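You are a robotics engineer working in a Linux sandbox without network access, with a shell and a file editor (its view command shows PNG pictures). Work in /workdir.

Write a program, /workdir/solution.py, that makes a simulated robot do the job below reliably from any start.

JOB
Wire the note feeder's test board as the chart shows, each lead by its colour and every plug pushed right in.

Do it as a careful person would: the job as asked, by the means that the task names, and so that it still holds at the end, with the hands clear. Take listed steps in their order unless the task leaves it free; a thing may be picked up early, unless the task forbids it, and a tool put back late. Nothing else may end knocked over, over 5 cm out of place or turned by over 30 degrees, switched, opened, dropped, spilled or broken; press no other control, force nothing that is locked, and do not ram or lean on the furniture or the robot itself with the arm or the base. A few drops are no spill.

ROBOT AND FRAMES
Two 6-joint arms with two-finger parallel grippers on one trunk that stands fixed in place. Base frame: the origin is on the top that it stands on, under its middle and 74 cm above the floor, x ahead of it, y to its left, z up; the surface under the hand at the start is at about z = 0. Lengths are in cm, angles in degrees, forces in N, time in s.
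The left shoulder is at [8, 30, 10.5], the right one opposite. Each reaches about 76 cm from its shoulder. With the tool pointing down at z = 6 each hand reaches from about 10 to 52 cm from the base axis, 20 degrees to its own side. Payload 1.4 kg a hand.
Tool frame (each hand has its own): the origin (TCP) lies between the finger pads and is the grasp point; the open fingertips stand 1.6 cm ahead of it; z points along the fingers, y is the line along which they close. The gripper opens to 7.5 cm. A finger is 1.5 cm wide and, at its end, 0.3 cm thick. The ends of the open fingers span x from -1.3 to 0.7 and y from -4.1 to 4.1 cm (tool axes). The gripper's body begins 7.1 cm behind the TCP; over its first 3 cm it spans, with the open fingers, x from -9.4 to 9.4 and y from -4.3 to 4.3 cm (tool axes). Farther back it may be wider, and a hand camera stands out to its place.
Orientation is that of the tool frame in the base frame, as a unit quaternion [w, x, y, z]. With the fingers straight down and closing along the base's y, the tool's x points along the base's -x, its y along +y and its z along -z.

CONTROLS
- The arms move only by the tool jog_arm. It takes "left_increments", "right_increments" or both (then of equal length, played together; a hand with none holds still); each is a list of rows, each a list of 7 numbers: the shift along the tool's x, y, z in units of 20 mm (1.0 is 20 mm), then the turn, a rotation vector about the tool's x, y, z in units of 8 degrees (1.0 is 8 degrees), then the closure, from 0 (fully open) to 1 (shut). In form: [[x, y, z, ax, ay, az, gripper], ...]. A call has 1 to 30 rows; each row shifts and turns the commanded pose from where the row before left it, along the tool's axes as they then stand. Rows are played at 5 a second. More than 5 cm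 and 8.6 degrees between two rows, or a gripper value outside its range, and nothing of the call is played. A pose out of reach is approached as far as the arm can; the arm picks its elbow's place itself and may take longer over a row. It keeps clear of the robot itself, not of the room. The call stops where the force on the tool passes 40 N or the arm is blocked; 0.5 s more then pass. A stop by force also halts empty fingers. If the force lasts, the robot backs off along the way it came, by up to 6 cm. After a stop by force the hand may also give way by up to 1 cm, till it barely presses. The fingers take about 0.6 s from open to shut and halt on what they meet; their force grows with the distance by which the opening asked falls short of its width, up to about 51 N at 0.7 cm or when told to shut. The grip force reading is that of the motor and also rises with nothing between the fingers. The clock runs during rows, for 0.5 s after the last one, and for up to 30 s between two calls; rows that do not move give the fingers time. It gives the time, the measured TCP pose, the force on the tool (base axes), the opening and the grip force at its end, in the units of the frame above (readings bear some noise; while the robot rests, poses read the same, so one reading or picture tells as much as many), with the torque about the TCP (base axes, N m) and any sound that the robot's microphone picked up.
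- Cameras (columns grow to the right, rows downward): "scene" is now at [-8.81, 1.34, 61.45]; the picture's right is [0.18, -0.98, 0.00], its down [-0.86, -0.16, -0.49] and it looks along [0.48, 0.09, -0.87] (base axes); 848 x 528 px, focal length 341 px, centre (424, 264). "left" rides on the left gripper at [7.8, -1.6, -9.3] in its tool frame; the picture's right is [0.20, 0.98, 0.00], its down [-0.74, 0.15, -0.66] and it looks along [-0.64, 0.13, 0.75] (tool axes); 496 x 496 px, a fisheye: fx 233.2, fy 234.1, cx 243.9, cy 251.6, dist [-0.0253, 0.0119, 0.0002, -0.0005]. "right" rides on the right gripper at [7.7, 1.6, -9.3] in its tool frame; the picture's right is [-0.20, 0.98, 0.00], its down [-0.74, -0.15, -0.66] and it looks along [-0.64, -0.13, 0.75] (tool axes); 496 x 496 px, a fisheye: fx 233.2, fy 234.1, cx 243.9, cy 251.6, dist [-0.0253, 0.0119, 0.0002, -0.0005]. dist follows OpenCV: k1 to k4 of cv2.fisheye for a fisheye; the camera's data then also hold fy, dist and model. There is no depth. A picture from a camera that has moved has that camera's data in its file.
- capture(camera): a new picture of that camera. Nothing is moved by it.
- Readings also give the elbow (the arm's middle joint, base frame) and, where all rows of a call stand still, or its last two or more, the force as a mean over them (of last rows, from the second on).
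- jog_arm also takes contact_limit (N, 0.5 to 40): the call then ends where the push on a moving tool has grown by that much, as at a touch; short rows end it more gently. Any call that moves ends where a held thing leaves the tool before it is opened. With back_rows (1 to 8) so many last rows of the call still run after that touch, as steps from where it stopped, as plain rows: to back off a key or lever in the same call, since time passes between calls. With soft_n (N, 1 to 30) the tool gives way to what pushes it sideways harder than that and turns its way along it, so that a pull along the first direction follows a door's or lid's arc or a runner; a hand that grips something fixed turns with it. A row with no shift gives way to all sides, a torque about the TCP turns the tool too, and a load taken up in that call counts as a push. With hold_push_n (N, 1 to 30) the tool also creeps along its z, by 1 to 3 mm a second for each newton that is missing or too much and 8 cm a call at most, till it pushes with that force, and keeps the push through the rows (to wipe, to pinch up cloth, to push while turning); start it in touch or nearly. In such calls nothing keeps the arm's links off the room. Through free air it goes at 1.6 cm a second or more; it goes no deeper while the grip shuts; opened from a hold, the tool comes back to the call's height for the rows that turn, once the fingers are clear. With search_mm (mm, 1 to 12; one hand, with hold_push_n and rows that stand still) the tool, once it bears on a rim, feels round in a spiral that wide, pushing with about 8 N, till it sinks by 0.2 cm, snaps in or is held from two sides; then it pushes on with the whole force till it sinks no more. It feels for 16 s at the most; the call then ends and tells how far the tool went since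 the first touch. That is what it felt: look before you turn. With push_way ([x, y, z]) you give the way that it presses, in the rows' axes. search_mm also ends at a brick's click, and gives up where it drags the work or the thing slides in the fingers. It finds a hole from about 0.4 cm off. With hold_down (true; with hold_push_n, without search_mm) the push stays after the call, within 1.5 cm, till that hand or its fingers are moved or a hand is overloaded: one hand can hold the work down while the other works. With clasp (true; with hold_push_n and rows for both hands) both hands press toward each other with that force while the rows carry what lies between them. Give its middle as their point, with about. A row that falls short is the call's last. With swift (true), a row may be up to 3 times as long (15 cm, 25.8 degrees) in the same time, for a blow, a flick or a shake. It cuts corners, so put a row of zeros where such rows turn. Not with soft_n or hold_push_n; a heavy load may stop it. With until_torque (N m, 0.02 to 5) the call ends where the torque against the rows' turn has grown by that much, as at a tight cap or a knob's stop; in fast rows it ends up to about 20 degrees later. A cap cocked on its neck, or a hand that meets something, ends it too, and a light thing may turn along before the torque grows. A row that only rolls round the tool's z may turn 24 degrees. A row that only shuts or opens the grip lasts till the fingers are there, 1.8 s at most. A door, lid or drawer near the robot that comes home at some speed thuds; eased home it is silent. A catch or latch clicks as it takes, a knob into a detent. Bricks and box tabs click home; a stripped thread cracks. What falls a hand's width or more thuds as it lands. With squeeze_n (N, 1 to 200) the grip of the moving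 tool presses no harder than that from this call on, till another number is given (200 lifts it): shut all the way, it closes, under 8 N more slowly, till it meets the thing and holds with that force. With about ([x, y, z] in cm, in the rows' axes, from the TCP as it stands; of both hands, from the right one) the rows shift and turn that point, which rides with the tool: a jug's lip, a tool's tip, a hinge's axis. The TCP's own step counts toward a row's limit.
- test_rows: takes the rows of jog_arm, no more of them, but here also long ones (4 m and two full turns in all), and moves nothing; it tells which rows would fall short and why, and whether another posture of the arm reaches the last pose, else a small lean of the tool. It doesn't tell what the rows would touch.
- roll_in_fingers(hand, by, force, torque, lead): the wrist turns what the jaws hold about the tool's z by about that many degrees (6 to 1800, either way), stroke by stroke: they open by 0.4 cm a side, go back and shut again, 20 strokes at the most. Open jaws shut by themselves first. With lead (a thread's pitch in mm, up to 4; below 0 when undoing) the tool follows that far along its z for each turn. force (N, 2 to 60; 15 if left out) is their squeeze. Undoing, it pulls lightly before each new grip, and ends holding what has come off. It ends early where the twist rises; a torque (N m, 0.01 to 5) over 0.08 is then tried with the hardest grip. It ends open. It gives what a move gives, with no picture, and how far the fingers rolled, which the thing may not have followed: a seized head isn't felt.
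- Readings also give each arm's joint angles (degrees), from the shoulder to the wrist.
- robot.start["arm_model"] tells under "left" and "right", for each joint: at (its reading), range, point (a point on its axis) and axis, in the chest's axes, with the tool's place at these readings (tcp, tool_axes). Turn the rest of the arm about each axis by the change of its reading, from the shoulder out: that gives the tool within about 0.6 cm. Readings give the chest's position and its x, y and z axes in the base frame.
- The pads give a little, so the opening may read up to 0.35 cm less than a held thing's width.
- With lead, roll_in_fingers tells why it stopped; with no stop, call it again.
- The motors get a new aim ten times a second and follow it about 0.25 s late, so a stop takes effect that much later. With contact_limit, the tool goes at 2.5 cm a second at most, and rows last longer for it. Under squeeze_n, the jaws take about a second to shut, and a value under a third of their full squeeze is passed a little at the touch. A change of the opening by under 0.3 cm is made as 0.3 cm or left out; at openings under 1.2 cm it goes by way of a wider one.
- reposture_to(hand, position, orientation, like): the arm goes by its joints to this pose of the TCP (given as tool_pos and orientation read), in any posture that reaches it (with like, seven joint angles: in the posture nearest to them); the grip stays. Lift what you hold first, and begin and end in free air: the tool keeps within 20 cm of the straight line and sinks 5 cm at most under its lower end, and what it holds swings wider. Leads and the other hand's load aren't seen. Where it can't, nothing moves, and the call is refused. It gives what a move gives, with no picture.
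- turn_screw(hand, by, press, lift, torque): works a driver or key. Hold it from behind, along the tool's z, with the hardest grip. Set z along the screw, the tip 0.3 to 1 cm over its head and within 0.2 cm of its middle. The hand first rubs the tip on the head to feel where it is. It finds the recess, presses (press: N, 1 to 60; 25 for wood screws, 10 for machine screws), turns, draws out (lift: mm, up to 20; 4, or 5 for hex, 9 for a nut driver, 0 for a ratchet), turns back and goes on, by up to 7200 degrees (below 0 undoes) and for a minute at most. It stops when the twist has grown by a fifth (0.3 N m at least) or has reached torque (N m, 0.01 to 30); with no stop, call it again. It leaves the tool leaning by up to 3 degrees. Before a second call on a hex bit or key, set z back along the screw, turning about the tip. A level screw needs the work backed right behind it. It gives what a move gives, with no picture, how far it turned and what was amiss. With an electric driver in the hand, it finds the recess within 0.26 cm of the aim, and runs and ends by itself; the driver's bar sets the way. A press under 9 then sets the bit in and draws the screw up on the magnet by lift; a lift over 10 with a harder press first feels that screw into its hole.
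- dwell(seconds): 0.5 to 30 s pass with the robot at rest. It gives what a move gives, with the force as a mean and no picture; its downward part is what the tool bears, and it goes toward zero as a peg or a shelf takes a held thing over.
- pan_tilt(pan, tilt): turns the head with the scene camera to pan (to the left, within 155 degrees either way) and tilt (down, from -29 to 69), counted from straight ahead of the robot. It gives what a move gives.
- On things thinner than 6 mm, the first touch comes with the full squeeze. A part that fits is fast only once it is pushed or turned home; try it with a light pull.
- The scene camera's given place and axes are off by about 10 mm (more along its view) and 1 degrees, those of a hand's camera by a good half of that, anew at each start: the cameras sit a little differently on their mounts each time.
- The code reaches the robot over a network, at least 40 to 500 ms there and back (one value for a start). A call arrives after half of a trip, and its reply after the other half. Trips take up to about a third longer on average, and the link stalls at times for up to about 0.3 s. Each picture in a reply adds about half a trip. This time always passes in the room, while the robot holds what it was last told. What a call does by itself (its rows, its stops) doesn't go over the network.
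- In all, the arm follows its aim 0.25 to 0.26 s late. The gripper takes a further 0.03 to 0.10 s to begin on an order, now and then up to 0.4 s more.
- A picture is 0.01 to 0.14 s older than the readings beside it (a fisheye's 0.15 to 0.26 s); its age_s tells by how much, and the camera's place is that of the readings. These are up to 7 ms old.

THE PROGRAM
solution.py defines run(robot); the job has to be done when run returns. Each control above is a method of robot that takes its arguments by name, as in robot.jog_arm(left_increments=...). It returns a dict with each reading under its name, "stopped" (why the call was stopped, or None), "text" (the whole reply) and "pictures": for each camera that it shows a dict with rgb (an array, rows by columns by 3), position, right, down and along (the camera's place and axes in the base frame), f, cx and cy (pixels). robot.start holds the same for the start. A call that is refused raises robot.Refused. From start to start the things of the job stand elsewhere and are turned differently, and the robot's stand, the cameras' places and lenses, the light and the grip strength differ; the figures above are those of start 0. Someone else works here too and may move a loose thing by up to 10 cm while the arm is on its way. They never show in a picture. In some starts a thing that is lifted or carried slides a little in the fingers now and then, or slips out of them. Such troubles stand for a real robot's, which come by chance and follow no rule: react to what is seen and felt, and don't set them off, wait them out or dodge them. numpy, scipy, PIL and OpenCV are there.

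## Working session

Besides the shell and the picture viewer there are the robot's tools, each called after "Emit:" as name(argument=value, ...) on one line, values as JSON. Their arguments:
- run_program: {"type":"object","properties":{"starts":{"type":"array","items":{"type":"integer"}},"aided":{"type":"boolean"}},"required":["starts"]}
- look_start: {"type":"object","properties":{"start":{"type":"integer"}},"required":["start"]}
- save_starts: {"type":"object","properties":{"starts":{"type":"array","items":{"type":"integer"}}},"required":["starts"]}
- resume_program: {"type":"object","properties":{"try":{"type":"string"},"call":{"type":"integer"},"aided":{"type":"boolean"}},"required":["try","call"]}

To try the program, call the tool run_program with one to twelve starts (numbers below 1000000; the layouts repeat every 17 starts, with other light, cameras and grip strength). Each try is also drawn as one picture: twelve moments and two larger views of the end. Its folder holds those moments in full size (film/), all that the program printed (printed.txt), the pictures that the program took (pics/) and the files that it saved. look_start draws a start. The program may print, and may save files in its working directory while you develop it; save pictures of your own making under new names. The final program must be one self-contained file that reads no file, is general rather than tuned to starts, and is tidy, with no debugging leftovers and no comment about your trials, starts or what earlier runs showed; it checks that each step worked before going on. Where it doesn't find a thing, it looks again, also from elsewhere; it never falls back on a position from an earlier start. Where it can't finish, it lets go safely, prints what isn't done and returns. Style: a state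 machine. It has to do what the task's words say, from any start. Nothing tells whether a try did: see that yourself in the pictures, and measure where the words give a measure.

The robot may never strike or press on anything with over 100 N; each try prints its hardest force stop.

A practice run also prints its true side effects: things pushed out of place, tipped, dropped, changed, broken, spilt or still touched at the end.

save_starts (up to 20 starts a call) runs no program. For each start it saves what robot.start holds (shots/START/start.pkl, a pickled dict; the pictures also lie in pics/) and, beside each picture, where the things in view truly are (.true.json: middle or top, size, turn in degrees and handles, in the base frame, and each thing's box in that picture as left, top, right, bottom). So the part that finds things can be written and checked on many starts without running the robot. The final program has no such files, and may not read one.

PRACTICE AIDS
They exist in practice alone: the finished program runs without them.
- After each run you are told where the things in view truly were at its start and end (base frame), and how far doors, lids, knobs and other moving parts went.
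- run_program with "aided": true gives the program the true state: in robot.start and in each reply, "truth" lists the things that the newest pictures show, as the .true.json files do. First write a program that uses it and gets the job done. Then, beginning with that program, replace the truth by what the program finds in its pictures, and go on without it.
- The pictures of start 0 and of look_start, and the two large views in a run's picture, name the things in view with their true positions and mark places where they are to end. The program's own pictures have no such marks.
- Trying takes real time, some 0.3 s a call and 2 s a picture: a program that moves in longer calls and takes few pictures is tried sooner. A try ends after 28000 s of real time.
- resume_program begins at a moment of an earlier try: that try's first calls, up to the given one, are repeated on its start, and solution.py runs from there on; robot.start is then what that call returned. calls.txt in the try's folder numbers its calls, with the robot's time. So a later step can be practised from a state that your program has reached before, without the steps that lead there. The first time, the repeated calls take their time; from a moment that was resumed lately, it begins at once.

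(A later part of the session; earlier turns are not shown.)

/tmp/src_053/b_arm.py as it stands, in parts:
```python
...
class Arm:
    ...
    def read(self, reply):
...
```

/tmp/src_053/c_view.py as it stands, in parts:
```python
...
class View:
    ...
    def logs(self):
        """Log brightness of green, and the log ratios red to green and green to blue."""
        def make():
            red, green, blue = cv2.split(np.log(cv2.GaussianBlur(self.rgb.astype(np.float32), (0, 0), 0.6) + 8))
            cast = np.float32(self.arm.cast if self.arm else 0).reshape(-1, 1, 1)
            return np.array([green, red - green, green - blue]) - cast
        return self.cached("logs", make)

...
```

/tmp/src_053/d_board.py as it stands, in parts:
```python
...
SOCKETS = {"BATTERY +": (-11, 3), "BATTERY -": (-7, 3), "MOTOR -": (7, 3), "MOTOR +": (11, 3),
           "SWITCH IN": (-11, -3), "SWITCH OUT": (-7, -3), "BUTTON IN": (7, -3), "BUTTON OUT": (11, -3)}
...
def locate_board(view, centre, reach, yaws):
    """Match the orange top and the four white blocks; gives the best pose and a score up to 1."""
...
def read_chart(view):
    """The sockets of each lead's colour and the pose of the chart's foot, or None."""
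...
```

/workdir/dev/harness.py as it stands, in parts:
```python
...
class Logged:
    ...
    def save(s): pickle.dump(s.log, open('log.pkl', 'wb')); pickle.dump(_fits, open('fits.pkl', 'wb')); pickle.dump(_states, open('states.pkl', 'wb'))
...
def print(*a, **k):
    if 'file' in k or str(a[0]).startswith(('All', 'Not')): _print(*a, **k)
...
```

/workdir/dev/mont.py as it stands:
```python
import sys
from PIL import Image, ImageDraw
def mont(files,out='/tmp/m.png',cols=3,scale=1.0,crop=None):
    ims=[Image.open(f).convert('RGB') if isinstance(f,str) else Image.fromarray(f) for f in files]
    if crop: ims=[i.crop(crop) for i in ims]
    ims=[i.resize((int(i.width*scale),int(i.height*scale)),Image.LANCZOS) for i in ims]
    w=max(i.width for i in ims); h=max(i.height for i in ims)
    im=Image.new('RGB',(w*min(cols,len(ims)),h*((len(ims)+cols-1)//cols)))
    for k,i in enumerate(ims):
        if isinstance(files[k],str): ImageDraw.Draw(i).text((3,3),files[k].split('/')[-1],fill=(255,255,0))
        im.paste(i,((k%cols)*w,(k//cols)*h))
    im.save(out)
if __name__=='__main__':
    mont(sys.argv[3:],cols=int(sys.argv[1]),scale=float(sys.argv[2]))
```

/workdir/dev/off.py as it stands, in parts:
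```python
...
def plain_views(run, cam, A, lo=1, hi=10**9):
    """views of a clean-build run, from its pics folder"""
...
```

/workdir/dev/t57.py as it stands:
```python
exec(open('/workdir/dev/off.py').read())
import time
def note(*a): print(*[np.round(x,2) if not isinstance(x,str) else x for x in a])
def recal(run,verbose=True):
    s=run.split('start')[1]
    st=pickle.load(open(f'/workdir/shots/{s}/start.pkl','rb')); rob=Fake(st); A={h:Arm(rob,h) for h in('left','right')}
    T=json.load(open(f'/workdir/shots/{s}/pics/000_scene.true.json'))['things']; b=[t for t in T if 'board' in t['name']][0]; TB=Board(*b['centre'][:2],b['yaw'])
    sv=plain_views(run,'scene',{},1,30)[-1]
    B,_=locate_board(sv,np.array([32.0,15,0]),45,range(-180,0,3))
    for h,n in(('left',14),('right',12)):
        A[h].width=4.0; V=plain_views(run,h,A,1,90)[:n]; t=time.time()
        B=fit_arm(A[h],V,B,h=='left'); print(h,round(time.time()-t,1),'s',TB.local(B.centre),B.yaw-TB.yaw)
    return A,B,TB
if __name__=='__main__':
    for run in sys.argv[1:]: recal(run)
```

Emit:
run_program(starts=[532,533,534,535,536,537,538,539,540,541,542,543], aided=false)

```text
start 532: the program ran to its end; ended at 1310 s after 784 calls; force stops 0; side effects: none; picture: runs/054_start532/film.png
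truly, at the start (base frame, cm): red lead middle [23.9, 8.1, 0.3]; red plug middle [33.6, 7.9, 0.6], turned 66.0 degrees; red plug middle [32.7, 4.0, 0.6], turned -92.0 degrees; yellow lead middle [22.9, -1.4, 0.3]; yellow plug middle [32.5, 0.5, 0.6], turned 80.0 degrees; yellow plug middle [32.5, -3.5, 0.6], turned -88.0 degrees; blue lead middle [38.8, 49.7, 0.3]; blue plug middle [34.4, 58.5, 0.6], turned 175.0 degrees; blue plug middle [38.3, 59.3, 0.6], turned 19.0 degrees; black lead middle [22.3, -6.4, 0.3]; black plug middle [31.3, -10.0, 0.6], turned 52.0 degrees; black plug middle [29.1, -13.4, 0.6], turned -109.0 degrees; wiring chart middle [53.9, 30.0, 13.3], turned -95.0 degrees; test board middle [24.9, 32.5, 3.1], turned -94.0 degrees
truly, at the end (base frame, cm): red lead middle [30.1, 41.8, 9.7]; red plug middle [22.1, 43.8, 5.8], turned 22.0 degrees; red plug middle [28.1, 43.5, 5.8], turned -16.0 degrees; yellow lead middle [25.7, 32.9, 12.2]; yellow plug middle [21.9, 39.8, 5.8], turned 164.0 degrees; yellow plug middle [21.2, 25.8, 5.8], turned -107.0 degrees; blue lead middle [24.7, 24.1, 13.6]; blue plug middle [27.0, 21.5, 5.8], turned 13.0 degrees; blue plug middle [21.0, 21.9, 5.8], turned -50.0 degrees; black lead middle [24.3, 33.0, 12.6]; black plug middle [27.2, 25.5, 5.8], turned 77.0 degrees; black plug middle [27.9, 39.5, 5.8], turned 70.0 degrees; test board middle [24.5, 32.7, 3.0], turned -93.0 degrees; wiring chart middle [53.9, 30.0, 13.3], turned -95.0 degrees; yellow t-shirt middle [41.6, 87.8, 3.2], its own corners (two of the hem, then the upper outer ends) [[42.0, 79.9, 0.1], [41.2, 87.1, 0.1], [51.4, 92.7, 0.1], [33.9, 82.3, 0.1]], the middle of its top edge [43.8, 96.2, 0.5], 20% lying open
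survey: the chart and the board are not both in view
survey: the chart and the board are not both in view
survey: the chart and the board are not both in view
survey: the chart and the board are not both in view
find: no loose yellow plug is to be seen
All eight plugs are in.

start 533: the program ran to its end; ended at 1082 s after 670 calls; force stops 0; side effects: none; picture: runs/054_start533/film.png
truly, at the start (base frame, cm): red lead middle [28.3, 4.3, 0.3]; red plug middle [37.1, 8.5, 0.6], turned 94.0 degrees; red plug middle [38.1, 4.6, 0.6], turned -64.0 degrees; yellow lead middle [29.9, -2.0, 0.3]; yellow plug middle [39.2, 0.8, 0.6], turned 84.0 degrees; yellow plug middle [39.5, -3.2, 0.6], turned -75.0 degrees; blue lead middle [40.2, 61.8, 0.3]; blue plug middle [37.6, 71.2, 0.6], turned 173.0 degrees; blue plug middle [41.6, 71.4, 0.6], turned 15.0 degrees; black lead middle [26.6, -9.7, 0.3]; black plug middle [36.2, -8.3, 0.6], turned 76.0 degrees; black plug middle [36.0, -12.3, 0.6], turned -83.0 degrees; test board middle [30.5, 31.1, 3.0], turned -85.0 degrees; wiring chart middle [60.2, 29.9, 13.3], turned -85.0 degrees
truly, at the end (base frame, cm): red lead middle [34.4, 41.3, 11.6]; red plug middle [26.4, 41.7, 5.8], turned 36.0 degrees; red plug middle [32.4, 42.3, 5.8], turned -5.0 degrees; yellow lead middle [28.6, 30.8, 14.6]; yellow plug middle [28.1, 23.8, 5.8], turned 77.0 degrees; yellow plug middle [26.8, 37.8, 5.8], turned 68.0 degrees; blue lead middle [31.2, 22.2, 12.3]; blue plug middle [34.5, 20.4, 5.8], turned 6.0 degrees; blue plug middle [28.6, 19.8, 5.8], turned -90.0 degrees; black lead middle [32.8, 31.4, 14.4]; black plug middle [34.1, 24.4, 5.8], turned 87.0 degrees; black plug middle [32.8, 38.3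, 5.8], turned 63.0 degrees; test board middle [30.5, 31.1, 3.0], turned -85.0 degrees; yellow t-shirt middle [46.6, 87.8, 3.2], its own corners (two of the hem, then the upper outer ends) [[47.0, 79.9, 0.1], [46.2, 87.1, 0.1], [56.4, 92.7, 0.1], [38.9, 82.3, 0.1]], the middle of its top edge [48.8, 96.2, 0.5], 20% lying open; wiring chart middle [60.2, 29.9, 13.3], turned -85.0 degrees
All eight plugs are in.

start 534: the program ran to its end; ended at 1313 s after 684 calls; force stops 2, the hardest at 40 N; side effects: none; picture: runs/054_start534/film.png
truly, at the start (base frame, cm): red lead middle [26.0, 5.7, 0.4]; red plug middle [34.8, 10.0, 0.6], turned 92.0 degrees; red plug middle [35.7, 6.1, 0.6], turned -73.0 degrees; yellow lead middle [26.2, 0.6, 0.3]; yellow plug middle [36.0, 1.0, 0.6], turned 76.0 degrees; yellow plug middle [35.3, -2.9, 0.6], turned -89.0 degrees; blue lead middle [41.8, 48.2, 0.3]; blue plug middle [37.0, 56.7, 0.6], turned 2.0 degrees; blue plug middle [40.8, 58.0, 0.6], turned 156.0 degrees; black lead middle [37.3, -11.8, 0.3]; black plug middle [46.6, -8.9, 0.6], turned 84.0 degrees; black plug middle [47.0, -12.9, 0.6], turned -73.0 degrees; test board middle [32.3, 32.4, 3.1], turned -97.0 degrees; wiring chart middle [61.0, 30.3, 13.3], turned -91.0 degrees
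truly, at the end (base frame, cm): red lead middle [37.2, 43.7, 10.9]; red plug middle [29.8, 44.0, 5.8], turned 105.0 degrees; red plug middle [35.8, 43.4, 5.8], turned 145.0 degrees; yellow lead middle [28.8, 34.0, 14.4]; yellow plug middle [28.2, 26.1, 5.8], turned 71.0 degrees; yellow plug middle [29.5, 40.0, 5.8], turned 53.0 degrees; blue lead middle [30.8, 24.3, 11.6]; blue plug middle [33.8, 21.5, 5.8], turned -10.0 degrees; blue plug middle [27.8, 22.1, 5.8], turned -91.0 degrees; black lead middle [33.0, 32.8, 13.8]; black plug middle [34.1, 25.5, 5.8], turned 91.0 degrees; black plug middle [35.4, 39.4, 5.8], turned 67.0 degrees; test board middle [31.8, 32.8, 3.0], turned -95.0 degrees; yellow t-shirt middle [46.6, 87.8, 3.2], its own corners (two of the hem, then the upper outer ends) [[47.0, 79.9, 0.1], [46.2, 87.1, 0.1], [56.4, 92.7, 0.1], [38.9, 82.3, 0.1]], the middle of its top edge [48.8, 96.2, 0.5], 20% lying open
All eight plugs are in.

start 535: the program ran to its end; ended at 1234 s after 692 calls; force stops 0; side effects: none; picture: runs/054_start535/film.png
truly, at the start (base frame, cm): red lead middle [27.9, 5.3, 0.3]; red plug middle [37.5, 7.3, 0.6], turned 79.0 degrees; red plug middle [37.5, 3.3, 0.6], turned -81.0 degrees; yellow lead middle [28.0, -1.2, 0.3]; yellow plug middle [37.7, 2.0, 0.6], turned 86.0 degrees; yellow plug middle [37.5, -3.5, 0.6], turned -146.0 degrees; blue lead middle [47.9, 60.0, 0.3]; blue plug middle [43.2, 68.5, 0.6], turned -174.0 degrees; blue plug middle [47.1, 69.7, 0.6], turned 29.0 degrees; black lead middle [38.8, -3.4, 0.3]; black plug middle [48.5, -5.5, 0.6], turned 61.0 degrees; black plug middle [46.8, -9.1, 0.6], turned -61.0 degrees; test board middle [33.0, 29.2, 3.0], turned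 -96.0 degrees; wiring chart middle [59.5, 28.0, 13.3], turned -92.0 degrees
truly, at the end (base frame, cm): red lead middle [38.7, 39.5, 12.7]; red plug middle [31.3, 40.4, 5.8], turned 3.0 degrees; red plug middle [37.2, 39.8, 5.8], turned -21.0 degrees; yellow lead middle [31.1, 29.4, 14.4]; yellow plug middle [30.8, 36.5, 5.8], turned -179.0 degrees; yellow plug middle [29.3, 22.6, 5.8], turned -97.0 degrees; blue lead middle [31.9, 21.0, 12.0]; blue plug middle [34.8, 17.9, 5.8], turned -4.0 degrees; blue plug middle [28.9, 18.6, 5.8], turned -112.0 degrees; black lead middle [34.1, 29.3, 13.9]; black plug middle [35.3, 21.9, 5.8], turned 93.0 degrees; black plug middle [36.8, 35.8, 5.8], turned 65.0 degrees; test board middle [33.0, 29.2, 3.0], turned -96.0 degrees; yellow t-shirt middle [46.6, 87.8, 3.2], its own corners (two of the hem, then the upper outer ends) [[47.0, 79.9, 0.1], [46.2, 87.1, 0.1], [56.4, 92.7, 0.1], [38.9, 82.3, 0.1]], the middle of its top edge [48.8, 96.2, 0.5], 20% lying open; wiring chart middle [59.5, 28.0, 13.3], turned -92.0 degrees
All eight plugs are in.

start 536: the program ran to its end; ended at 1137 s after 697 calls; force stops 0; side effects: none; picture: runs/054_start536/film.png
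truly, at the start (base frame, cm): red lead middle [28.0, 6.3, 0.3]; red plug middle [37.4, 8.8, 0.6], turned 82.0 degrees; red plug middle [37.6, 4.8, 0.6], turned -76.0 degrees; yellow lead middle [28.7, -0.8, 0.3]; yellow plug middle [38.2, 1.4, 0.6], turned 80.0 degrees; yellow plug middle [38.2, -2.6, 0.6], turned -78.0 degrees; blue lead middle [48.7, 60.8, 0.3]; blue plug middle [41.9, 67.7, 0.6], turned -158.0 degrees; blue plug middle [45.2, 69.9, 0.6], turned 44.0 degrees; black lead middle [38.4, -8.4, 0.3]; black plug middle [47.7, -5.6, 0.6], turned 84.0 degrees; black plug middle [48.0, -9.5, 0.6], turned -74.0 degrees; test board middle [30.5, 30.3, 3.0], turned -94.0 degrees; wiring chart middle [61.4, 28.0, 13.3], turned -91.0 degrees
truly, at the end (base frame, cm): red lead middle [34.6, 43.5, 12.9]; red plug middle [28.3, 41.5, 5.8], turned 21.0 degrees; red plug middle [34.3, 41.0, 5.8], turned -19.0 degrees; yellow lead middle [28.8, 30.4, 14.4]; yellow plug middle [27.0, 23.5, 5.8], turned 67.0 degrees; yellow plug middle [28.0, 37.5, 5.8], turned 46.0 degrees; blue lead middle [29.7, 21.5, 12.1]; blue plug middle [32.7, 19.1, 5.8], turned -29.0 degrees; blue plug middle [26.7, 19.6, 5.8], turned -100.0 degrees; black lead middle [32.1, 29.6, 13.4]; black plug middle [33.0, 23.1, 5.8], turned 91.0 degrees; black plug middle [34.0, 37.0, 5.8], turned 56.0 degrees; test board middle [30.5, 30.3, 3.0], turned -94.0 degrees; yellow t-shirt middle [46.6, 87.8, 3.2], its own corners (two of the hem, then the upper outer ends) [[47.0, 79.9, 0.1], [46.2, 87.1, 0.1], [56.4, 92.7, 0.1], [38.9, 82.3, 0.1]], the middle of its top edge [48.8, 96.2, 0.5], 20% lying open
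All eight plugs are in.

start 537: the program ran to its end; ended at 1108 s after 688 calls; force stops 0; side effects: none; picture: runs/054_start537/film.png
truly, at the start (base frame, cm): red lead middle [27.9, 5.3, 0.3]; red plug middle [37.5, 7.3, 0.6], turned 81.0 degrees; red plug middle [37.5, 3.3, 0.6], turned -80.0 degrees; yellow lead middle [27.9, -1.5, 0.3]; yellow plug middle [37.5, 0.5, 0.6], turned 81.0 degrees; yellow plug middle [37.5, -3.5, 0.6], turned -80.0 degrees; blue lead middle [33.7, 52.0, 0.3]; blue plug middle [33.8, 61.8, 0.6], turned 135.0 degrees; blue plug middle [37.7, 61.0, 0.6], turned 22.0 degrees; black lead middle [20.0, -9.2, 0.3]; black plug middle [29.1, -5.7, 0.6], turned 90.0 degrees; black plug middle [29.7, -9.6, 0.6], turned -71.0 degrees; test board middle [31.9, 29.7, 3.1], turned -104.0 degrees; wiring chart middle [59.2, 27.1, 13.3], turned -90.0 degrees
truly, at the end (base frame, cm): red lead middle [38.4, 42.3, 12.4]; red plug middle [31.7, 41.2, 5.8], turned 30.0 degrees; red plug middle [37.5, 39.7, 5.8], turned -25.0 degrees; yellow lead middle [29.5, 31.1, 14.5]; yellow plug middle [27.4, 23.7, 5.8], turned 56.0 degrees; yellow plug middle [30.7, 37.3, 5.8], turned 34.0 degrees; blue lead middle [30.3, 21.9, 11.7]; blue plug middle [32.2, 18.4, 5.8], turned -12.0 degrees; blue plug middle [26.4, 19.8, 5.8], turned -103.0 degrees; black lead middle [34.3, 29.8, 13.9]; black plug middle [33.2, 22.3, 5.8], turned 105.0 degrees; black plug middle [36.5, 35.8, 5.8], turned 61.0 degrees; test board middle [31.9, 29.8, 3.0], turned -104.0 degrees; yellow t-shirt middle [46.6, 87.8, 3.2], its own corners (two of the hem, then the upper outer ends) [[47.0, 79.9, 0.1], [46.2, 87.1, 0.1], [56.4, 92.7, 0.1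], [38.9, 82.3, 0.1]], the middle of its top edge [48.8, 96.2, 0.5], 20% lying open
All eight plugs are in.

start 538: the program ran to its end; ended at 1386 s after 701 calls; force stops 0; side effects: none; picture: runs/054_start538/film.png
truly, at the start (base frame, cm): red lead middle [20.0, -0.7, 0.3]; red plug middle [28.6, 3.8, 0.6], turned 95.0 degrees; red plug middle [29.7, 0.0, 0.6], turned -63.0 degrees; yellow lead middle [22.0, -7.2, 0.3]; yellow plug middle [31.3, -4.3, 0.6], turned 85.0 degrees; yellow plug middle [31.7, -8.2, 0.6], turned -73.0 degrees; blue lead middle [40.1, 44.3, 0.3]; blue plug middle [36.7, 53.5, 0.6], turned 159.0 degrees; blue plug middle [40.7, 54.0, 0.6], turned 14.0 degrees; black lead middle [25.0, -15.3, 0.3]; black plug middle [34.1, -11.8, 0.6], turned 88.0 degrees; black plug middle [34.7, -15.8, 0.6], turned -69.0 degrees; test board middle [29.9, 26.6, 3.0], turned -78.0 degrees; wiring chart middle [55.3, 25.3, 13.3], turned -89.0 degrees
truly, at the end (base frame, cm): red lead middle [32.7, 35.8, 11.0]; red plug middle [24.8, 36.7, 5.8], turned 18.0 degrees; red plug middle [30.7, 38.0, 5.8], turned 0.0 degrees; yellow lead middle [28.9, 26.7, 14.1]; yellow plug middle [28.4, 19.1, 5.8], turned 84.0 degrees; yellow plug middle [25.6, 32.8, 5.8], turned 57.0 degrees; blue lead middle [31.8, 18.3, 12.2]; blue plug middle [35.1, 16.4, 5.8], turned 9.0 degrees; blue plug middle [29.2, 15.2, 5.8], turned -90.0 degrees; black lead middle [33.6, 27.2, 14.6]; black plug middle [34.3, 20.3, 5.8], turned 60.0 degrees; black plug middle [31.5, 34.0, 5.8], turned 39.0 degrees; test board middle [29.9, 26.6, 3.0], turned -78.0 degrees; yellow t-shirt middle [41.6, 82.8, 3.2], its own corners (two of the hem, then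 the upper outer ends) [[42.0, 74.9, 0.1], [41.2, 82.1, 0.1], [51.4, 87.7, 0.1], [33.9, 77.3, 0.1]], the middle of its top edge [43.8, 91.2, 0.5], 20% lying open; wiring chart middle [55.3, 25.3, 13.3], turned -89.0 degrees
All eight plugs are in.

start 539: the program ran to its end; ended at 1091 s after 676 calls; force stops 0; side effects: none; picture: runs/054_start539/film.png
truly, at the start (base frame, cm): red lead middle [25.2, -1.8, 0.3]; red plug middle [33.6, 3.1, 0.6], turned 101.0 degrees; red plug middle [34.9, -0.6, 0.6], turned -67.0 degrees; yellow lead middle [27.9, -6.7, 0.3]; yellow plug middle [37.5, -4.5, 0.6], turned 87.0 degrees; yellow plug middle [37.5, -8.5, 0.6], turned -82.0 degrees; blue lead middle [40.5, 52.2, 0.3]; blue plug middle [36.3, 61.0, 0.6], turned -178.0 degrees; blue plug middle [40.2, 61.9, 0.6], turned 25.0 degrees; black lead middle [34.9, -18.4, 0.3]; black plug middle [43.3, -13.4, 0.6], turned 98.0 degrees; black plug middle [44.6, -17.2, 0.6], turned -59.0 degrees; test board middle [30.0, 26.2, 3.0], turned -100.0 degrees; wiring chart middle [59.5, 21.3, 13.3], turned -87.0 degrees
truly, at the end (base frame, cm): red lead middle [35.6, 39.3, 12.0]; red plug middle [29.0, 37.6, 5.8], turned -17.0 degrees; red plug middle [34.9, 36.5, 5.8], turned -28.0 degrees; yellow lead middle [26.8, 27.2, 14.5]; yellow plug middle [25.9, 19.8, 5.8], turned 61.0 degrees; yellow plug middle [28.3, 33.6, 5.8], turned 50.0 degrees; blue lead middle [28.5, 17.9, 11.8]; blue plug middle [31.1, 14.8, 5.8], turned -10.0 degrees; blue plug middle [25.2, 15.9, 5.8], turned -103.0 degrees; black lead middle [32.0, 25.9, 14.1]; black plug middle [31.8, 18.8, 5.8], turned 88.0 degrees; black plug middle [34.2, 32.6, 5.8], turned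 56.0 degrees; test board middle [30.0, 26.2, 3.0], turned -100.0 degrees; yellow t-shirt middle [46.6, 82.8, 3.2], its own corners (two of the hem, then the upper outer ends) [[47.0, 74.9, 0.1], [46.2, 82.1, 0.1], [56.4, 87.7, 0.1], [38.9, 77.3, 0.1]], the middle of its top edge [48.8, 91.2, 0.5], 20% lying open
All eight plugs are in.

start 540: the program ran to its end; ended at 1400 s after 683 calls; force stops 0; side effects: none; picture: runs/054_start540/film.png
truly, at the start (base frame, cm): red lead middle [29.0, 6.6, 0.3]; red plug middle [38.4, 9.0, 0.6], turned 82.0 degrees; red plug middle [38.7, 5.0, 0.6], turned -69.0 degrees; yellow lead middle [27.3, 0.4, 0.3]; yellow plug middle [37.1, 1.4, 0.6], turned -27.0 degrees; yellow plug middle [36.6, -2.6, 0.6], turned -117.0 degrees; blue lead middle [36.8, 62.3, 0.3]; blue plug middle [36.3, 72.0, 0.6], turned 160.0 degrees; blue plug middle [40.3, 71.4, 0.6], turned 2.0 degrees; black lead middle [39.4, -3.6, 0.3]; black plug middle [49.1, -3.7, 0.6], turned 62.0 degrees; black plug middle [48.2, -7.6, 0.6], turned -87.0 degrees; test board middle [33.8, 31.6, 3.0], turned -76.0 degrees; wiring chart middle [60.9, 33.2, 13.3], turned -91.0 degrees
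truly, at the end (base frame, cm): red lead middle [35.8, 42.4, 12.4]; red plug middle [28.2, 41.6, 5.8], turned 35.0 degrees; red plug middle [34.0, 43.0, 5.8], turned -2.0 degrees; yellow lead middle [32.1, 30.6, 13.7]; yellow plug middle [29.2, 37.7, 5.8], turned 65.0 degrees; yellow plug middle [32.6, 24.1, 5.8], turned 129.0 degrees; blue lead middle [38.4, 20.7, 14.2]; blue plug middle [39.3, 21.7, 5.8], turned 9.0 degrees; blue plug middle [33.5, 20.2, 5.8], turned -88.0 degrees; black lead middle [36.2, 32.1, 14.4]; black plug middle [38.4, 25.6, 5.8], turned 96.0 degrees; black plug middle [35.0, 39.1, 5.8], turned 64.0 degrees; test board middle [33.8, 31.6, 3.0], turned -76.0 degrees; wiring chart middle [60.9, 33.2, 13.3], turned -91.0 degrees; yellow t-shirt middle [46.6, 87.8, 3.2], its own corners (two of the hem, then the upper outer ends) [[47.0, 79.9, 0.1], [46.2, 87.1, 0.1], [56.4, 92.7, 0.1], [38.9, 82.3, 0.1]], the middle of its top edge [48.8, 96.2, 0.5], 20% lying open
pick: the left hand shut to 0.0 cm, not on a plug's body
All eight plugs are in.

start 541: the program ran to its end; ended at 1109 s after 694 calls; force stops 1, the hardest at 42 N; side effects: none; picture: runs/054_start541/film.png
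truly, at the start (base frame, cm): red lead middle [24.5, 1.0, 0.3]; red plug middle [34.1, 2.8, 0.6], turned 76.0 degrees; red plug middle [34.0, -1.2, 0.6], turned -79.0 degrees; yellow lead middle [27.5, -6.7, 0.3]; yellow plug middle [37.0, -4.3, 0.6], turned -103.0 degrees; yellow plug middle [37.1, -8.3, 0.6], turned 170.0 degrees; blue lead middle [40.8, 46.3, 0.3]; blue plug middle [38.8, 55.9, 0.6], turned 177.0 degrees; blue plug middle [42.9, 56.1, 0.6], turned 179.0 degrees; black lead middle [34.9, -7.1, 0.3]; black plug middle [44.1, -10.8, 0.6], turned -123.0 degrees; black plug middle [41.7, -14.1, 0.6], turned -123.0 degrees; test board middle [31.8, 24.9, 3.1], turned -101.0 degrees; wiring chart middle [59.1, 23.8, 13.3], turned -89.0 degrees
truly, at the end (base frame, cm): red lead middle [36.9, 38.5, 11.8]; red plug middle [30.9, 36.3, 5.8], turned -12.0 degrees; red plug middle [36.8, 35.2, 5.8], turned -28.0 degrees; yellow lead middle [32.3, 25.2, 13.2]; yellow plug middle [27.5, 18.6, 5.8], turned 133.0 degrees; yellow plug middle [30.1, 32.3, 5.8], turned -123.0 degrees; blue lead middle [30.3, 16.4, 12.2]; blue plug middle [32.7, 13.5, 5.8], turned -12.0 degrees; blue plug middle [26.8, 14.7, 5.8], turned -108.0 degrees; black lead middle [32.9, 25.3, 13.7]; black plug middle [33.4, 17.5, 5.8], turned 71.0 degrees; black plug middle [36.0, 31.2, 5.8], turned 73.0 degrees; test board middle [31.8, 24.9, 3.0], turned -101.0 degrees; yellow t-shirt middle [46.6, 82.8, 3.2], its own corners (two of the hem, then the upper outer ends) [[47.0, 74.9, 0.1], [46.2, 82.1, 0.1], [56.4, 87.7, 0.1], [38.9, 77.3, 0.1]], the middle of its top edge [48.8, 91.2, 0.5], 20% lying open
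truly, parts that move: hole punch lever turns from 0 (shut) to 16 (open) degrees: -0 at the start, -0 to -0 on the way, -0 at the end
All eight plugs are in.

start 542: the program ran to its end; ended at 1372 s after 731 calls; force stops 0; side effects: none; picture: runs/054_start542/film.png
truly, at the start (base frame, cm): red lead middle [24.1, 9.3, 0.3]; red plug middle [33.8, 10.3, 0.6], turned 73.0 degrees; red plug middle [33.4, 6.3, 0.6], turned -85.0 degrees; yellow lead middle [24.4, -2.6, 0.3]; yellow plug middle [33.3, 1.2, 0.6], turned 83.0 degrees; yellow plug middle [34.1, -2.8, 0.6], turned -174.0 degrees; blue lead middle [42.7, 57.7, 0.3]; blue plug middle [36.3, 65.0, 0.6], turned -162.0 degrees; blue plug middle [39.7, 67.0, 0.6], turned 41.0 degrees; black lead middle [35.0, -3.1, 0.3]; black plug middle [41.9, 3.7, 0.6], turned 107.0 degrees; black plug middle [44.0, 0.3, 0.6], turned -44.0 degrees; test board middle [32.9, 32.3, 3.0], turned -82.0 degrees; wiring chart middle [59.8, 26.1, 13.3], turned -90.0 degrees
truly, at the end (base frame, cm): red lead middle [35.8, 43.6, 12.8]; red plug middle [28.3, 42.7, 5.8], turned 36.0 degrees; red plug middle [34.3, 43.6, 5.8], turned -10.0 degrees; yellow lead middle [33.3, 33.5, 12.3]; yellow plug middle [31.0, 24.9, 5.8], turned -165.0 degrees; yellow plug middle [28.9, 38.8, 5.9], turned -121.0 degrees; blue lead middle [34.6, 23.4, 12.0]; blue plug middle [37.5, 21.8, 5.8], turned 9.0 degrees; blue plug middle [31.6, 21.0, 5.8], turned -92.0 degrees; black lead middle [33.2, 31.5, 10.8]; black plug middle [36.9, 25.8, 5.8], turned 87.0 degrees; black plug middle [34.9, 39.6, 5.8], turned 92.0 degrees; test board middle [32.9, 32.3, 3.0], turned -82.0 degrees; yellow t-shirt middle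 [46.6, 87.8, 3.2], its own corners (two of the hem, then the upper outer ends) [[47.0, 79.9, 0.1], [46.2, 87.1, 0.1], [56.4, 92.7, 0.1], [38.9, 82.3, 0.1]], the middle of its top edge [48.8, 96.2, 0.5], 20% lying open
pick: the left hand shut to 0.0 cm, not on a plug's body
pick: the left hand shut to 0.0 cm, not on a plug's body
pick: the left hand shut to 0.0 cm, not on a plug's body
All eight plugs are in.

start 543: the program ran to its end; ended at 1122 s after 675 calls; force stops 3, the hardest at 44 N; side effects: none; picture: runs/054_start543/film.png
truly, at the start (base frame, cm): red lead middle [23.3, 5.6, 0.3]; red plug middle [32.6, 8.5, 0.6], turned 85.0 degrees; red plug middle [33.0, 4.5, 0.6], turned -75.0 degrees; yellow lead middle [27.9, -1.5, 0.3]; yellow plug middle [37.5, 0.5, 0.6], turned 86.0 degrees; yellow plug middle [37.5, -3.5, 0.6], turned -79.0 degrees; blue lead middle [38.7, 53.1, 0.3]; blue plug middle [43.1, 61.9, 0.6], turned 108.0 degrees; blue plug middle [46.3, 59.4, 0.6], turned 63.0 degrees; black lead middle [36.9, 0.6, 0.3]; black plug middle [46.4, 2.8, 0.6], turned -84.0 degrees; black plug middle [46.5, -1.2, 0.6], turned -86.0 degrees; test board middle [30.8, 33.4, 3.1], turned -92.0 degrees; wiring chart middle [59.2, 31.0, 13.3], turned -88.0 degrees
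truly, at the end (base frame, cm): red lead middle [36.3, 43.1, 10.9]; red plug middle [28.3, 44.5, 5.8], turned 18.0 degrees; red plug middle [34.2, 44.3, 5.8], turned -19.0 degrees; yellow lead middle [28.1, 34.2, 14.5]; yellow plug middle [27.6, 26.5, 5.8], turned 73.0 degrees; yellow plug middle [28.1, 40.5, 5.8], turned 58.0 degrees; blue lead middle [30.3, 25.3, 11.1]; blue plug middle [33.5, 22.3, 5.8], turned 0.0 degrees; blue plug middle [27.5, 22.6, 5.8], turned -72.0 degrees; black lead middle [31.5, 33.7, 13.3]; black plug middle [33.6, 26.3, 5.8], turned 90.0 degrees; black plug middle [34.1, 40.3, 5.8], turned 95.0 degrees; test board middle [30.9, 33.4, 3.0], turned -92.0 degrees; wiring chart middle [59.2, 31.0, 13.3], turned -88.0 degrees; yellow t-shirt middle [46.6, 87.8, 3.2], its own corners (two of the hem, then the upper outer ends) [[47.0, 79.9, 0.1], [46.2, 87.1, 0.1], [56.4, 92.7, 0.1], [38.9, 82.3, 0.1]], the middle of its top edge [48.8, 96.2, 0.5], 20% lying open
All eight plugs are in.
```

```bash
cd /workdir; md5sum solution.py; ls runs/054_start532 | head -20; ls runs/054_start532/pics | grep scene | tr '\n' ' '; cat dev/off.py; sed -n 1,60p dev/t58.py | head -30
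```

```text
fb7847acadb699669f803e83b91b0786  solution.py
calls.txt
film
film.png
pics
printed.txt
solution.py
000_scene.json 000_scene.png 005_scene.json 005_scene.png 007_scene.json 007_scene.png 009_scene.json 009_scene.png 011_scene.json 011_scene.png 013_scene.json 013_scene.png 015_scene.json 015_scene.png 024_scene.json 024_scene.png 026_scene.json 026_scene.png 028_scene.json 028_scene.png 030_scene.json 030_scene.png 032_scene.json 032_scene.png 034_scene.json 034_scene.png 043_scene.json 043_scene.png 045_scene.json 045_scene.png 047_scene.json 047_scene.png 049_scene.json 049_scene.png 051_scene.json 051_scene.png 053_scene.json 053_scene.png 062_scene.json 062_scene.png 064_scene.json 064_scene.png 066_scene.json 066_scene.png 068_scene.json 068_scene.png 070_scene.json 070_scene.png 072_scene.json 072_scene.png 081_scene.json 081_scene.png 083_scene.json 083_scene.png 085_scene.json 085_scene.png 087_scene.json 087_scene.png """offline helpers: load sources and logs"""
import glob, pickle, os, sys, json
from PIL import Image, ImageDraw
for _f in sorted(glob.glob('/workdir/src/[a-z]_*.py')): exec(compile(open(_f).read(), _f, 'exec'))
from mont import mont
def note(*a): pass
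def keep_fit(*a): pass
def keep_cand(*a): pass
np.set_printoptions(suppress=True, linewidth=170, precision=2)
def truth(r, name): return [t for t in r.get('truth', []) if name in t['name']]
def loadlog(run):
    d = glob.glob(f'/workdir/runs/{run}')[0]
    log = pickle.load(open(d + '/log.pkl', 'rb'))
    files = {c: sorted(glob.glob(f'{d}/pics/*_{c}.png'), key=lambda f: int(os.path.basename(f).split('_')[0])) for c in ('left', 'right', 'scene')}
    for c in files:
        P = [r['pictures'][c] for n, kw, r in log if c in r.get('pictures', {})]
        assert len(P) <= len(files[c]), (c, len(P), len(files[c]))
        for p, f in zip(P, files[c][len(files[c]) - len(P):]):
            if 'rgb' not in p: p['rgb'] = cv2.imread(f)[..., ::-1].copy()
    return log
class Fake:
    def __init__(s, start): s.start = start
def replay(run):
    log = loadlog(run); rob = Fake(log[0][2]); A = {h: Arm(rob, h) for h in ('left', 'right')}; V = []
    for i, (n, kw, r) in enumerate(log):
        if 'left_tool_pos' in r:
            for a in A.values(): a.read(r)
        if n == 'capture':
            c = kw['camera']; v = View(r['pictures'][c], A.get(c)); v.cam = c; v.truth = r.get('truth', []); v.call = i; v.raw = r['pictures'][c]; V.append(v)
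    return A, V, log
def show(a, g=0.8): return ((np.asarray(a) / 255.) ** g * 255).astype(np.uint8)
def draw(v, plugs, size=110, zoom=4, g=0.7, centre=None, img=None):
    c = v.project(plugs[0].centre if centre is None else centre).round().astype(int); h = size // 2
    src = show(v.rgb, g) if img is None else np.repeat(np.uint8(img * 255)[..., None], 3, 2)
    pad = cv2.copyMakeBorder(src, 300, 300, 300, 300, cv2.BORDER_CONSTANT); c = np.clip(c, -200, 700)
    im = cv2.resize(pad[c[1] + 300 - h:c[1] + 300 + h, c[0] + 300 - h:c[0] + 300 + h], None, fx=zoom, fy=zoom, interpolation=cv2.INTER_CUBIC)
    for P, col in zip(plugs, [(0, 255, 0), (255, 0, 255), (0, 255, 255), (255, 255, 255)] * 3):
        pts = outline(v, np.r_[P.centre, P.axis][None])[0][0]; ok = getattr(P, 'seen', np.ones(len(pts), bool))
        for x, o in zip((v.project(pts) - c + h + 0.5) * zoom - 0.5, ok): cv2.circle(im, tuple(x.round().astype(int)), 1, col if o else (90, 90, 255), -1)
    return np.ascontiguousarray(np.rot90(im, 2))
import zlib
def states(run):
    d = glob.glob(f'/workdir/runs/{run}')[0]; return pickle.load(open(d + '/states.pkl', 'rb'))
def posed(run):
    """views of a state-machine run with that run's last calibration"""
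    A, V, log = replay(run); S = states(run); name, plain = pickle.loads(S[max(S)]); j = plain[1]
    for h in A: A[h].errors = j[h][1]['errors']
    b = j['room'][1]['board'][1]; B = Board(*b['centre'][:2], b['yaw'])
    for v in V:
        v.tag = v.call
        if v.arm: v.update(); v.cache.pop('clear', None)
    t = truth(log[0][2], 'board'); TB = Board(*t[0]['centre'][:2], t[0]['yaw']) if t else None
    return A, V, log, B, TB
def alive(x):
    if isinstance(x, tuple) and x and isinstance(x[0], str) and x[0].startswith('$'):
        if x[0] in ('$robot', '$method'): return x
        o = object.__new__(globals()[x[0][1:]]); vars(o).update({k: alive(v) for k, v in x[1].items()}); return o
    if isinstance(x, dict): return {k: alive(v) for k, v in x.items()}
    if isinstance(x, (list, tuple)): return type(x)(alive(v) for v in x)
    return x
def job_at(S, call):
    k = max(k for k in S if k <= call); name, plain = pickle.loads(S[k]); return name, alive(plain)
def restrict(j): pass
def plain_views(run, cam, A, lo=1, hi=10**9):
    """views of a clean-build run, from its pics folder"""
    out = []
    for f in sorted(glob.glob(f'/workdir/runs/{run}/pics/*_{cam}.png'), key=lambda f: int(os.path.basename(f).split('_')[0])):
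        n = int(os.path.basename(f).split('_')[0])
        if lo <= n <= hi:
            p = json.load(open(f[:-3] + 'json')); p['rgb'] = cv2.imread(f)[..., ::-1].copy(); p['tag'] = n; arm = A.get(cam)
            if arm:
                raw = View(p); tool = raw.R @ arm.mount[1].T; e = arm.errors; arm.errors = 0 * e
                q = arm.solve(raw.p - tool @ arm.mount[0], tool, margin=-90); arm.errors = e
                if q is not None: arm.reading = arm.q = q
            v = View(p, arm); v.call = n; v.cam = cam; out.append(v)
    return out
exec(open('/workdir/dev/t57.py').read().split("if __name__")[0])
run=sys.argv[1]
A,B,TB=recal(run)
def note(*a): pass
pickle.dump(({h:A[h].errors for h in A},(*B.centre[:2],B.yaw)),open(f'/tmp/cal_{run}.pkl','wb'))
A['left'].width=2.4
V=plain_views(run,'left',A,60)
W={'BATTERY +':'red','SWITCH IN':'red','SWITCH OUT':'yellow','BUTTON IN':'yellow','BUTTON OUT':'blue','MOTOR +':'blue','BATTERY -':'black','MOTOR -':'black'}
for v in V:
    out=[]
    for s in sys.argv[2:]:
        hole=B.socket(s); sight=hole-v.p
        if not v.sees(hole[None]+UP)[0] or np.linalg.norm(sight)>36: continue
        block = hole + box((-1, 1), (-1, 1), (-2, -0.15))
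        belief = Plug(hole + (PLUG_FACE + 0.3) * UP, -UP, 0.06, 1).loosen(0.4, 0, UP)
        plug = observe(v, W[s], belief, [block])
        if plug: out.append((s, 'dist %.1f'%np.linalg.norm(sight), 'dz %.2f'%unit(sight)[2], np.round(plug.at(PLUG_FACE)-hole,2), round(plug.quality,2)))
    if out: print(v.call, out)
```

Emit:
save_starts(starts=[532])

```text
shots/532: start.pkl, pics/000_scene.true.json, pics/000_right.true.json, pics/000_left.true.json
```

```bash
cd /workdir; cat > dev/t64.py <<'E'
exec(open('/workdir/dev/off.py').read())
V=plain_views('054_start532','scene',{},1,90)
for v in V:
    c=read_chart(v); b,s=locate_board(v,np.array([32.0,15,0]),45,range(-180,0,3))
    print(v.call, bool(c), round(s,2), b and b.centre)
mont([v.rgb for v in V[:6]],cols=2,scale=0.75,out='/tmp/m.png')
E
python3 dev/t64.py
```

```text
5 False 0.58 [23.6 31.5  0. ]
7 False 0.59 [23.6 31.5  0. ]
9 False 0.61 [23.9 31.2  0. ]
11 False 0.64 [23.3 31.8  0. ]
13 False 0.57 [23.6 31.5  0. ]
15 False 0.6 [23.3 32.7  0. ]
24 False 0.59 [23.6 31.5  0. ]
26 False 0.59 [23.6 31.5  0. ]
28 False 0.61 [23.9 31.2  0. ]
30 False 0.65 [23.3 31.8  0. ]
32 False 0.58 [23.6 31.5  0. ]
34 False 0.6 [23.3 32.7  0. ]
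43 False 0.59 [23.6 31.5  0. ]
45 False 0.6 [23.6 31.5  0. ]
47 False 0.61 [23.9 31.2  0. ]
49 False 0.65 [23.3 31.8  0. ]
51 False 0.58 [23.6 31.5  0. ]
53 False 0.6 [23.3 32.7  0. ]
62 False 0.59 [23.6 31.5  0. ]
64 False 0.59 [23.6 31.5  0. ]
66 False 0.62 [23.9 31.2  0. ]
68 False 0.65 [23.3 31.8  0. ]
70 False 0.58 [23.6 31.5  0. ]
72 False 0.6 [23.3 32.7  0. ]
81 False 0.59 [23.6 31.5  0. ]
83 False 0.59 [23.6 31.5  0. ]
85 False 0.61 [23.9 31.2  0. ]
87 True 0.64 [23.3 31.8  0. ]
```

View /tmp/m.png

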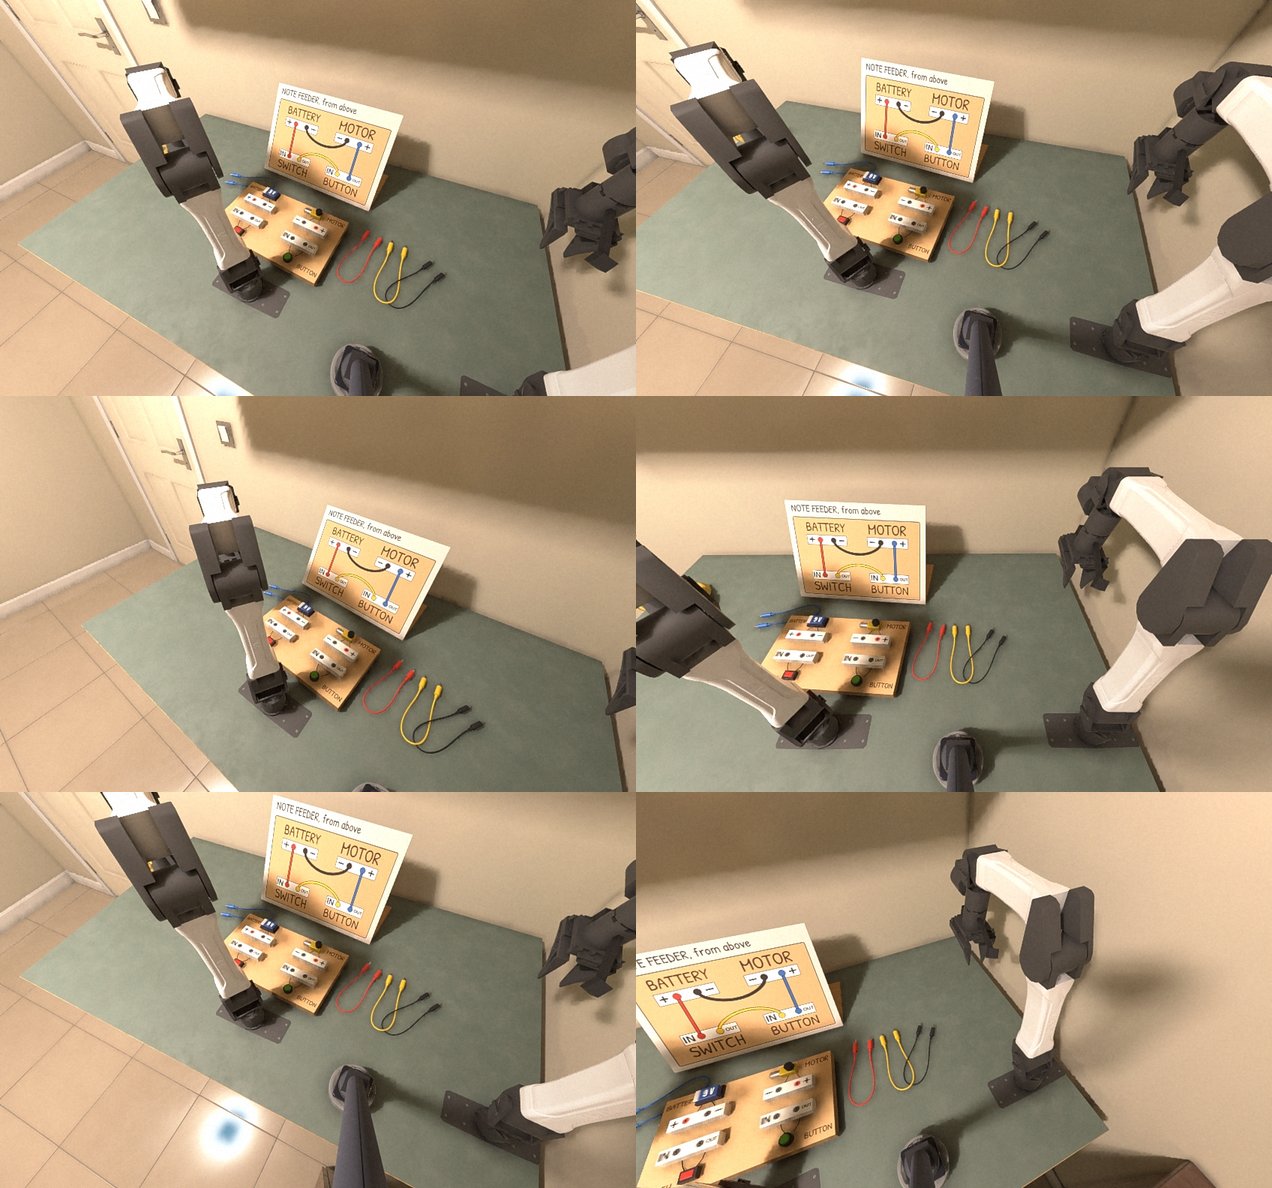

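```bash
cd /workdir; cat > dev/t65.py <<'E'
exec(open('/workdir/dev/off.py').read())
def panels(view):
    level, rg, gb = view.logs()
    discs = np.float32([[(0.502 + u / 36, 0.5 - v / 12.8) for u, v in SOCKETS.values()]])
    for warmth in np.arange(0.3, 0.75, 0.05):
        for outline in cv2.findContours(np.uint8(rg + gb > warmth), cv2.RETR_LIST, cv2.CHAIN_APPROX_SIMPLE)[0]:
            hull = cv2.convexHull(outline)
            panel = np.float32(cv2.approxPolyDP(hull, 0.02 * cv2.arcLength(hull, True), True)[:, 0])
            if len(panel) != 4 or cv2.contourArea(outline) < max(4000, 0.9 * cv2.contourArea(panel)):
                continue
            panel = panel if cv2.contourArea(panel, True) > 0 else panel[::-1]
            panel = np.roll(panel, -panel.sum(1).argmin(), 0)
            to_picture = cv2.getPerspectiveTransform(np.float32([(0, 0), (1, 0), (1, 1), (0, 1)]), panel)
            yield warmth, panel, cv2.perspectiveTransform(discs, to_picture)[0].round().astype(int)
if __name__=='__main__':
  V=plain_views('054_start532','scene',{},1,16); ims=[]
  for v in V:
    level, rg, gb = v.logs()
    for w,panel,px in panels(v):
        print(v.call,round(w,2),cv2.contourArea(panel),' | '.join('%.2f %.2f %.2f'%(level[y,x],rg[y,x],gb[y,x]) for x,y in px))
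  v=V[3]; w,panel,px=next(panels(v)); c=panel.mean(0).astype(int)
  im=cv2.resize(v.rgb[c[1]-80:c[1]+80,c[0]-110:c[0]+110],None,fx=5,fy=5,interpolation=cv2.INTER_NEAREST)
  for x,y in list(px)+list(panel.astype(int)): cv2.circle(im,(int((x-c[0]+110)*5+2),int((y-c[1]+80)*5+2)),3,(0,255,0),-1)
  Image.fromarray(im).save('/tmp/m.png')
E
python3 dev/t65.py
```

```text
5 0.4 51280.0 4.88 0.19 0.32 | 4.87 0.20 0.33 | 4.81 0.23 0.30 | 4.81 0.20 0.34 | 4.88 0.19 0.29 | 4.86 0.19 0.31 | 4.79 0.20 0.32 | 4.77 0.20 0.30
5 0.45 12496.5 4.39 0.19 0.13 | 5.51 0.00 0.00 | 5.57 0.00 0.01 | 5.56 -0.00 -0.00 | 5.44 0.11 0.13 | 5.36 0.14 0.23 | 5.50 0.04 0.22 | 4.80 -0.15 -0.27
5 0.45 46127.5 4.89 0.20 0.32 | 4.88 0.20 0.33 | 4.80 0.23 0.29 | 4.80 0.22 0.34 | 4.89 0.19 0.29 | 4.85 0.20 0.31 | 4.77 0.21 0.33 | 4.77 0.19 0.32
5 0.5 21426.0 4.73 0.19 0.34 | 4.74 0.19 0.32 | 4.72 0.19 0.31 | 4.73 0.20 0.29 | 4.73 0.17 0.33 | 4.72 0.19 0.29 | 4.76 0.19 0.29 | 4.72 0.18 0.33
7 0.3 12462.0 4.80 0.17 0.18 | 4.83 0.15 0.19 | 5.08 0.14 0.19 | 5.07 0.14 0.19 | 4.84 0.14 0.20 | 4.84 0.14 0.20 | 4.92 0.14 0.20 | 4.91 0.16 0.19
7 0.35 23244.0 5.32 0.17 0.21 | 5.27 0.18 0.20 | 5.26 0.17 0.19 | 5.22 0.17 0.17 | 5.33 0.17 0.21 | 5.27 0.18 0.20 | 5.27 0.18 0.20 | 5.26 0.17 0.19
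7 0.4 26139.5 4.77 0.17 0.29 | 4.74 0.19 0.30 | 4.28 0.19 0.32 | 4.52 0.18 0.36 | 4.67 0.17 0.29 | 4.51 0.18 0.29 | 4.64 0.18 0.32 | 4.62 0.18 0.31
7 0.45 18747.5 4.72 0.18 0.32 | 4.73 0.19 0.31 | 4.28 0.19 0.32 | 4.52 0.18 0.36 | 4.50 0.19 0.29 | 4.43 0.20 0.35 | 4.61 0.19 0.31 | 4.58 0.20 0.33
9 0.3 43295.0 5.30 0.16 0.21 | 5.29 0.15 0.20 | 5.25 0.16 0.21 | 5.25 0.15 0.22 | 5.28 0.16 0.20 | 5.27 0.16 0.20 | 5.19 0.15 0.20 | 5.18 0.16 0.20
9 0.35 41872.5 5.30 0.16 0.21 | 5.29 0.15 0.21 | 5.24 0.16 0.20 | 5.22 0.15 0.22 | 5.28 0.15 0.20 | 5.27 0.16 0.20 | 5.20 0.15 0.21 | 5.18 0.16 0.20
9 0.4 64591.5 4.88 0.19 0.31 | 4.89 0.19 0.32 | 4.80 0.18 0.33 | 4.81 0.19 0.32 | 4.86 0.18 0.31 | 4.82 0.20 0.31 | 4.76 0.20 0.33 | 4.75 0.18 0.30
9 0.45 13145.0 4.79 0.58 0.29 | 5.39 0.09 0.19 | 5.23 0.06 0.05 | 4.91 -0.20 -0.27 | 4.72 0.51 0.17 | 5.15 0.18 0.25 | 5.36 0.10 0.34 | 4.92 -0.13 -0.23
9 0.45 60758.0 4.89 0.19 0.31 | 4.88 0.19 0.31 | 4.83 0.19 0.31 | 4.82 0.18 0.29 | 4.84 0.20 0.32 | 4.82 0.21 0.30 | 4.77 0.20 0.32 | 4.77 0.18 0.30
11 0.3 33907.0 5.03 0.14 0.20 | 5.02 0.14 0.21 | 5.01 0.14 0.21 | 5.08 0.14 0.19 | 4.92 0.14 0.20 | 4.91 0.14 0.20 | 5.08 0.14 0.18 | 5.07 0.15 0.18
11 0.4 55451.0 4.82 0.19 0.32 | 4.83 0.20 0.32 | 4.71 0.19 0.33 | 4.72 0.19 0.31 | 4.81 0.20 0.31 | 4.78 0.19 0.31 | 4.71 0.20 0.30 | 4.71 0.18 0.30
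11 0.45 15577.5 4.73 0.75 0.17 | 4.40 0.19 0.15 | 4.36 0.18 0.11 | 4.94 -0.33 -0.38 | 4.28 1.04 0.26 | 5.09 0.31 1.27 | 5.46 0.11 0.81 | 4.93 -0.29 -0.36
11 0.45 49457.5 4.81 0.19 0.31 | 4.84 0.19 0.32 | 4.72 0.17 0.34 | 4.74 0.18 0.31 | 4.80 0.19 0.32 | 4.76 0.22 0.32 | 4.69 0.20 0.30 | 4.71 0.18 0.31
11 0.5 28005.0 4.84 0.20 0.32 | 4.83 0.20 0.31 | 4.77 0.21 0.32 | 4.77 0.20 0.33 | 4.82 0.20 0.32 | 4.79 0.20 0.31 | 4.75 0.21 0.35 | 4.77 0.18 0.33
13 0.3 10257.0 4.79 0.15 0.19 | 4.85 0.14 0.22 | 5.08 0.14 0.20 | 5.07 0.13 0.19 | 4.86 0.14 0.19 | 4.83 0.14 0.20 | 4.92 0.14 0.20 | 4.90 0.15 0.20
15 0.35 5328.0 4.51 0.20 0.34 | 4.53 0.19 0.30 | 4.68 0.17 0.27 | 4.68 0.16 0.28 | 3.98 0.12 0.34 | 4.29 0.22 0.32 | 4.59 0.17 0.29 | 4.70 0.15 0.26
15 0.35 67652.5 4.70 0.21 0.34 | 4.74 0.20 0.33 | 4.70 0.18 0.30 | 4.70 0.18 0.30 | 5.09 0.15 0.22 | 5.09 0.16 0.22 | 5.16 0.14 0.20 | 5.19 0.14 0.21
15 0.4 9609.0 4.15 0.21 0.32 | 4.21 0.19 0.32 | 4.44 0.18 0.27 | 4.66 0.16 0.22 | 4.42 0.31 0.25 | 4.46 0.30 0.24 | 4.26 0.24 0.37 | 4.31 0.22 0.34
15 0.4 47368.5 4.77 0.20 0.32 | 4.70 0.20 0.29 | 4.70 0.18 0.29 | 4.68 0.18 0.31 | 4.72 0.21 0.32 | 4.70 0.19 0.29 | 4.70 0.18 0.29 | 4.76 0.16 0.30
15 0.45 9159.0 4.15 0.22 0.33 | 4.20 0.20 0.33 | 4.26 0.18 0.32 | 4.40 0.19 0.26 | 4.45 0.33 0.23 | 4.51 0.29 0.21 | 4.21 0.22 0.37 | 4.31 0.21 0.36
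15 0.45 42520.0 4.75 0.19 0.31 | 4.71 0.20 0.31 | 4.68 0.18 0.31 | 4.65 0.18 0.31 | 4.74 0.20 0.32 | 4.70 0.17 0.33 | 4.70 0.18 0.31 | 4.70 0.17 0.32
15 0.5 28496.5 4.72 0.20 0.35 | 4.72 0.22 0.31 | 4.68 0.18 0.31 | 4.67 0.19 0.31 | 4.73 0.21 0.32 | 4.71 0.20 0.36 | 4.68 0.19 0.31 | 4.69 0.19 0.32
```

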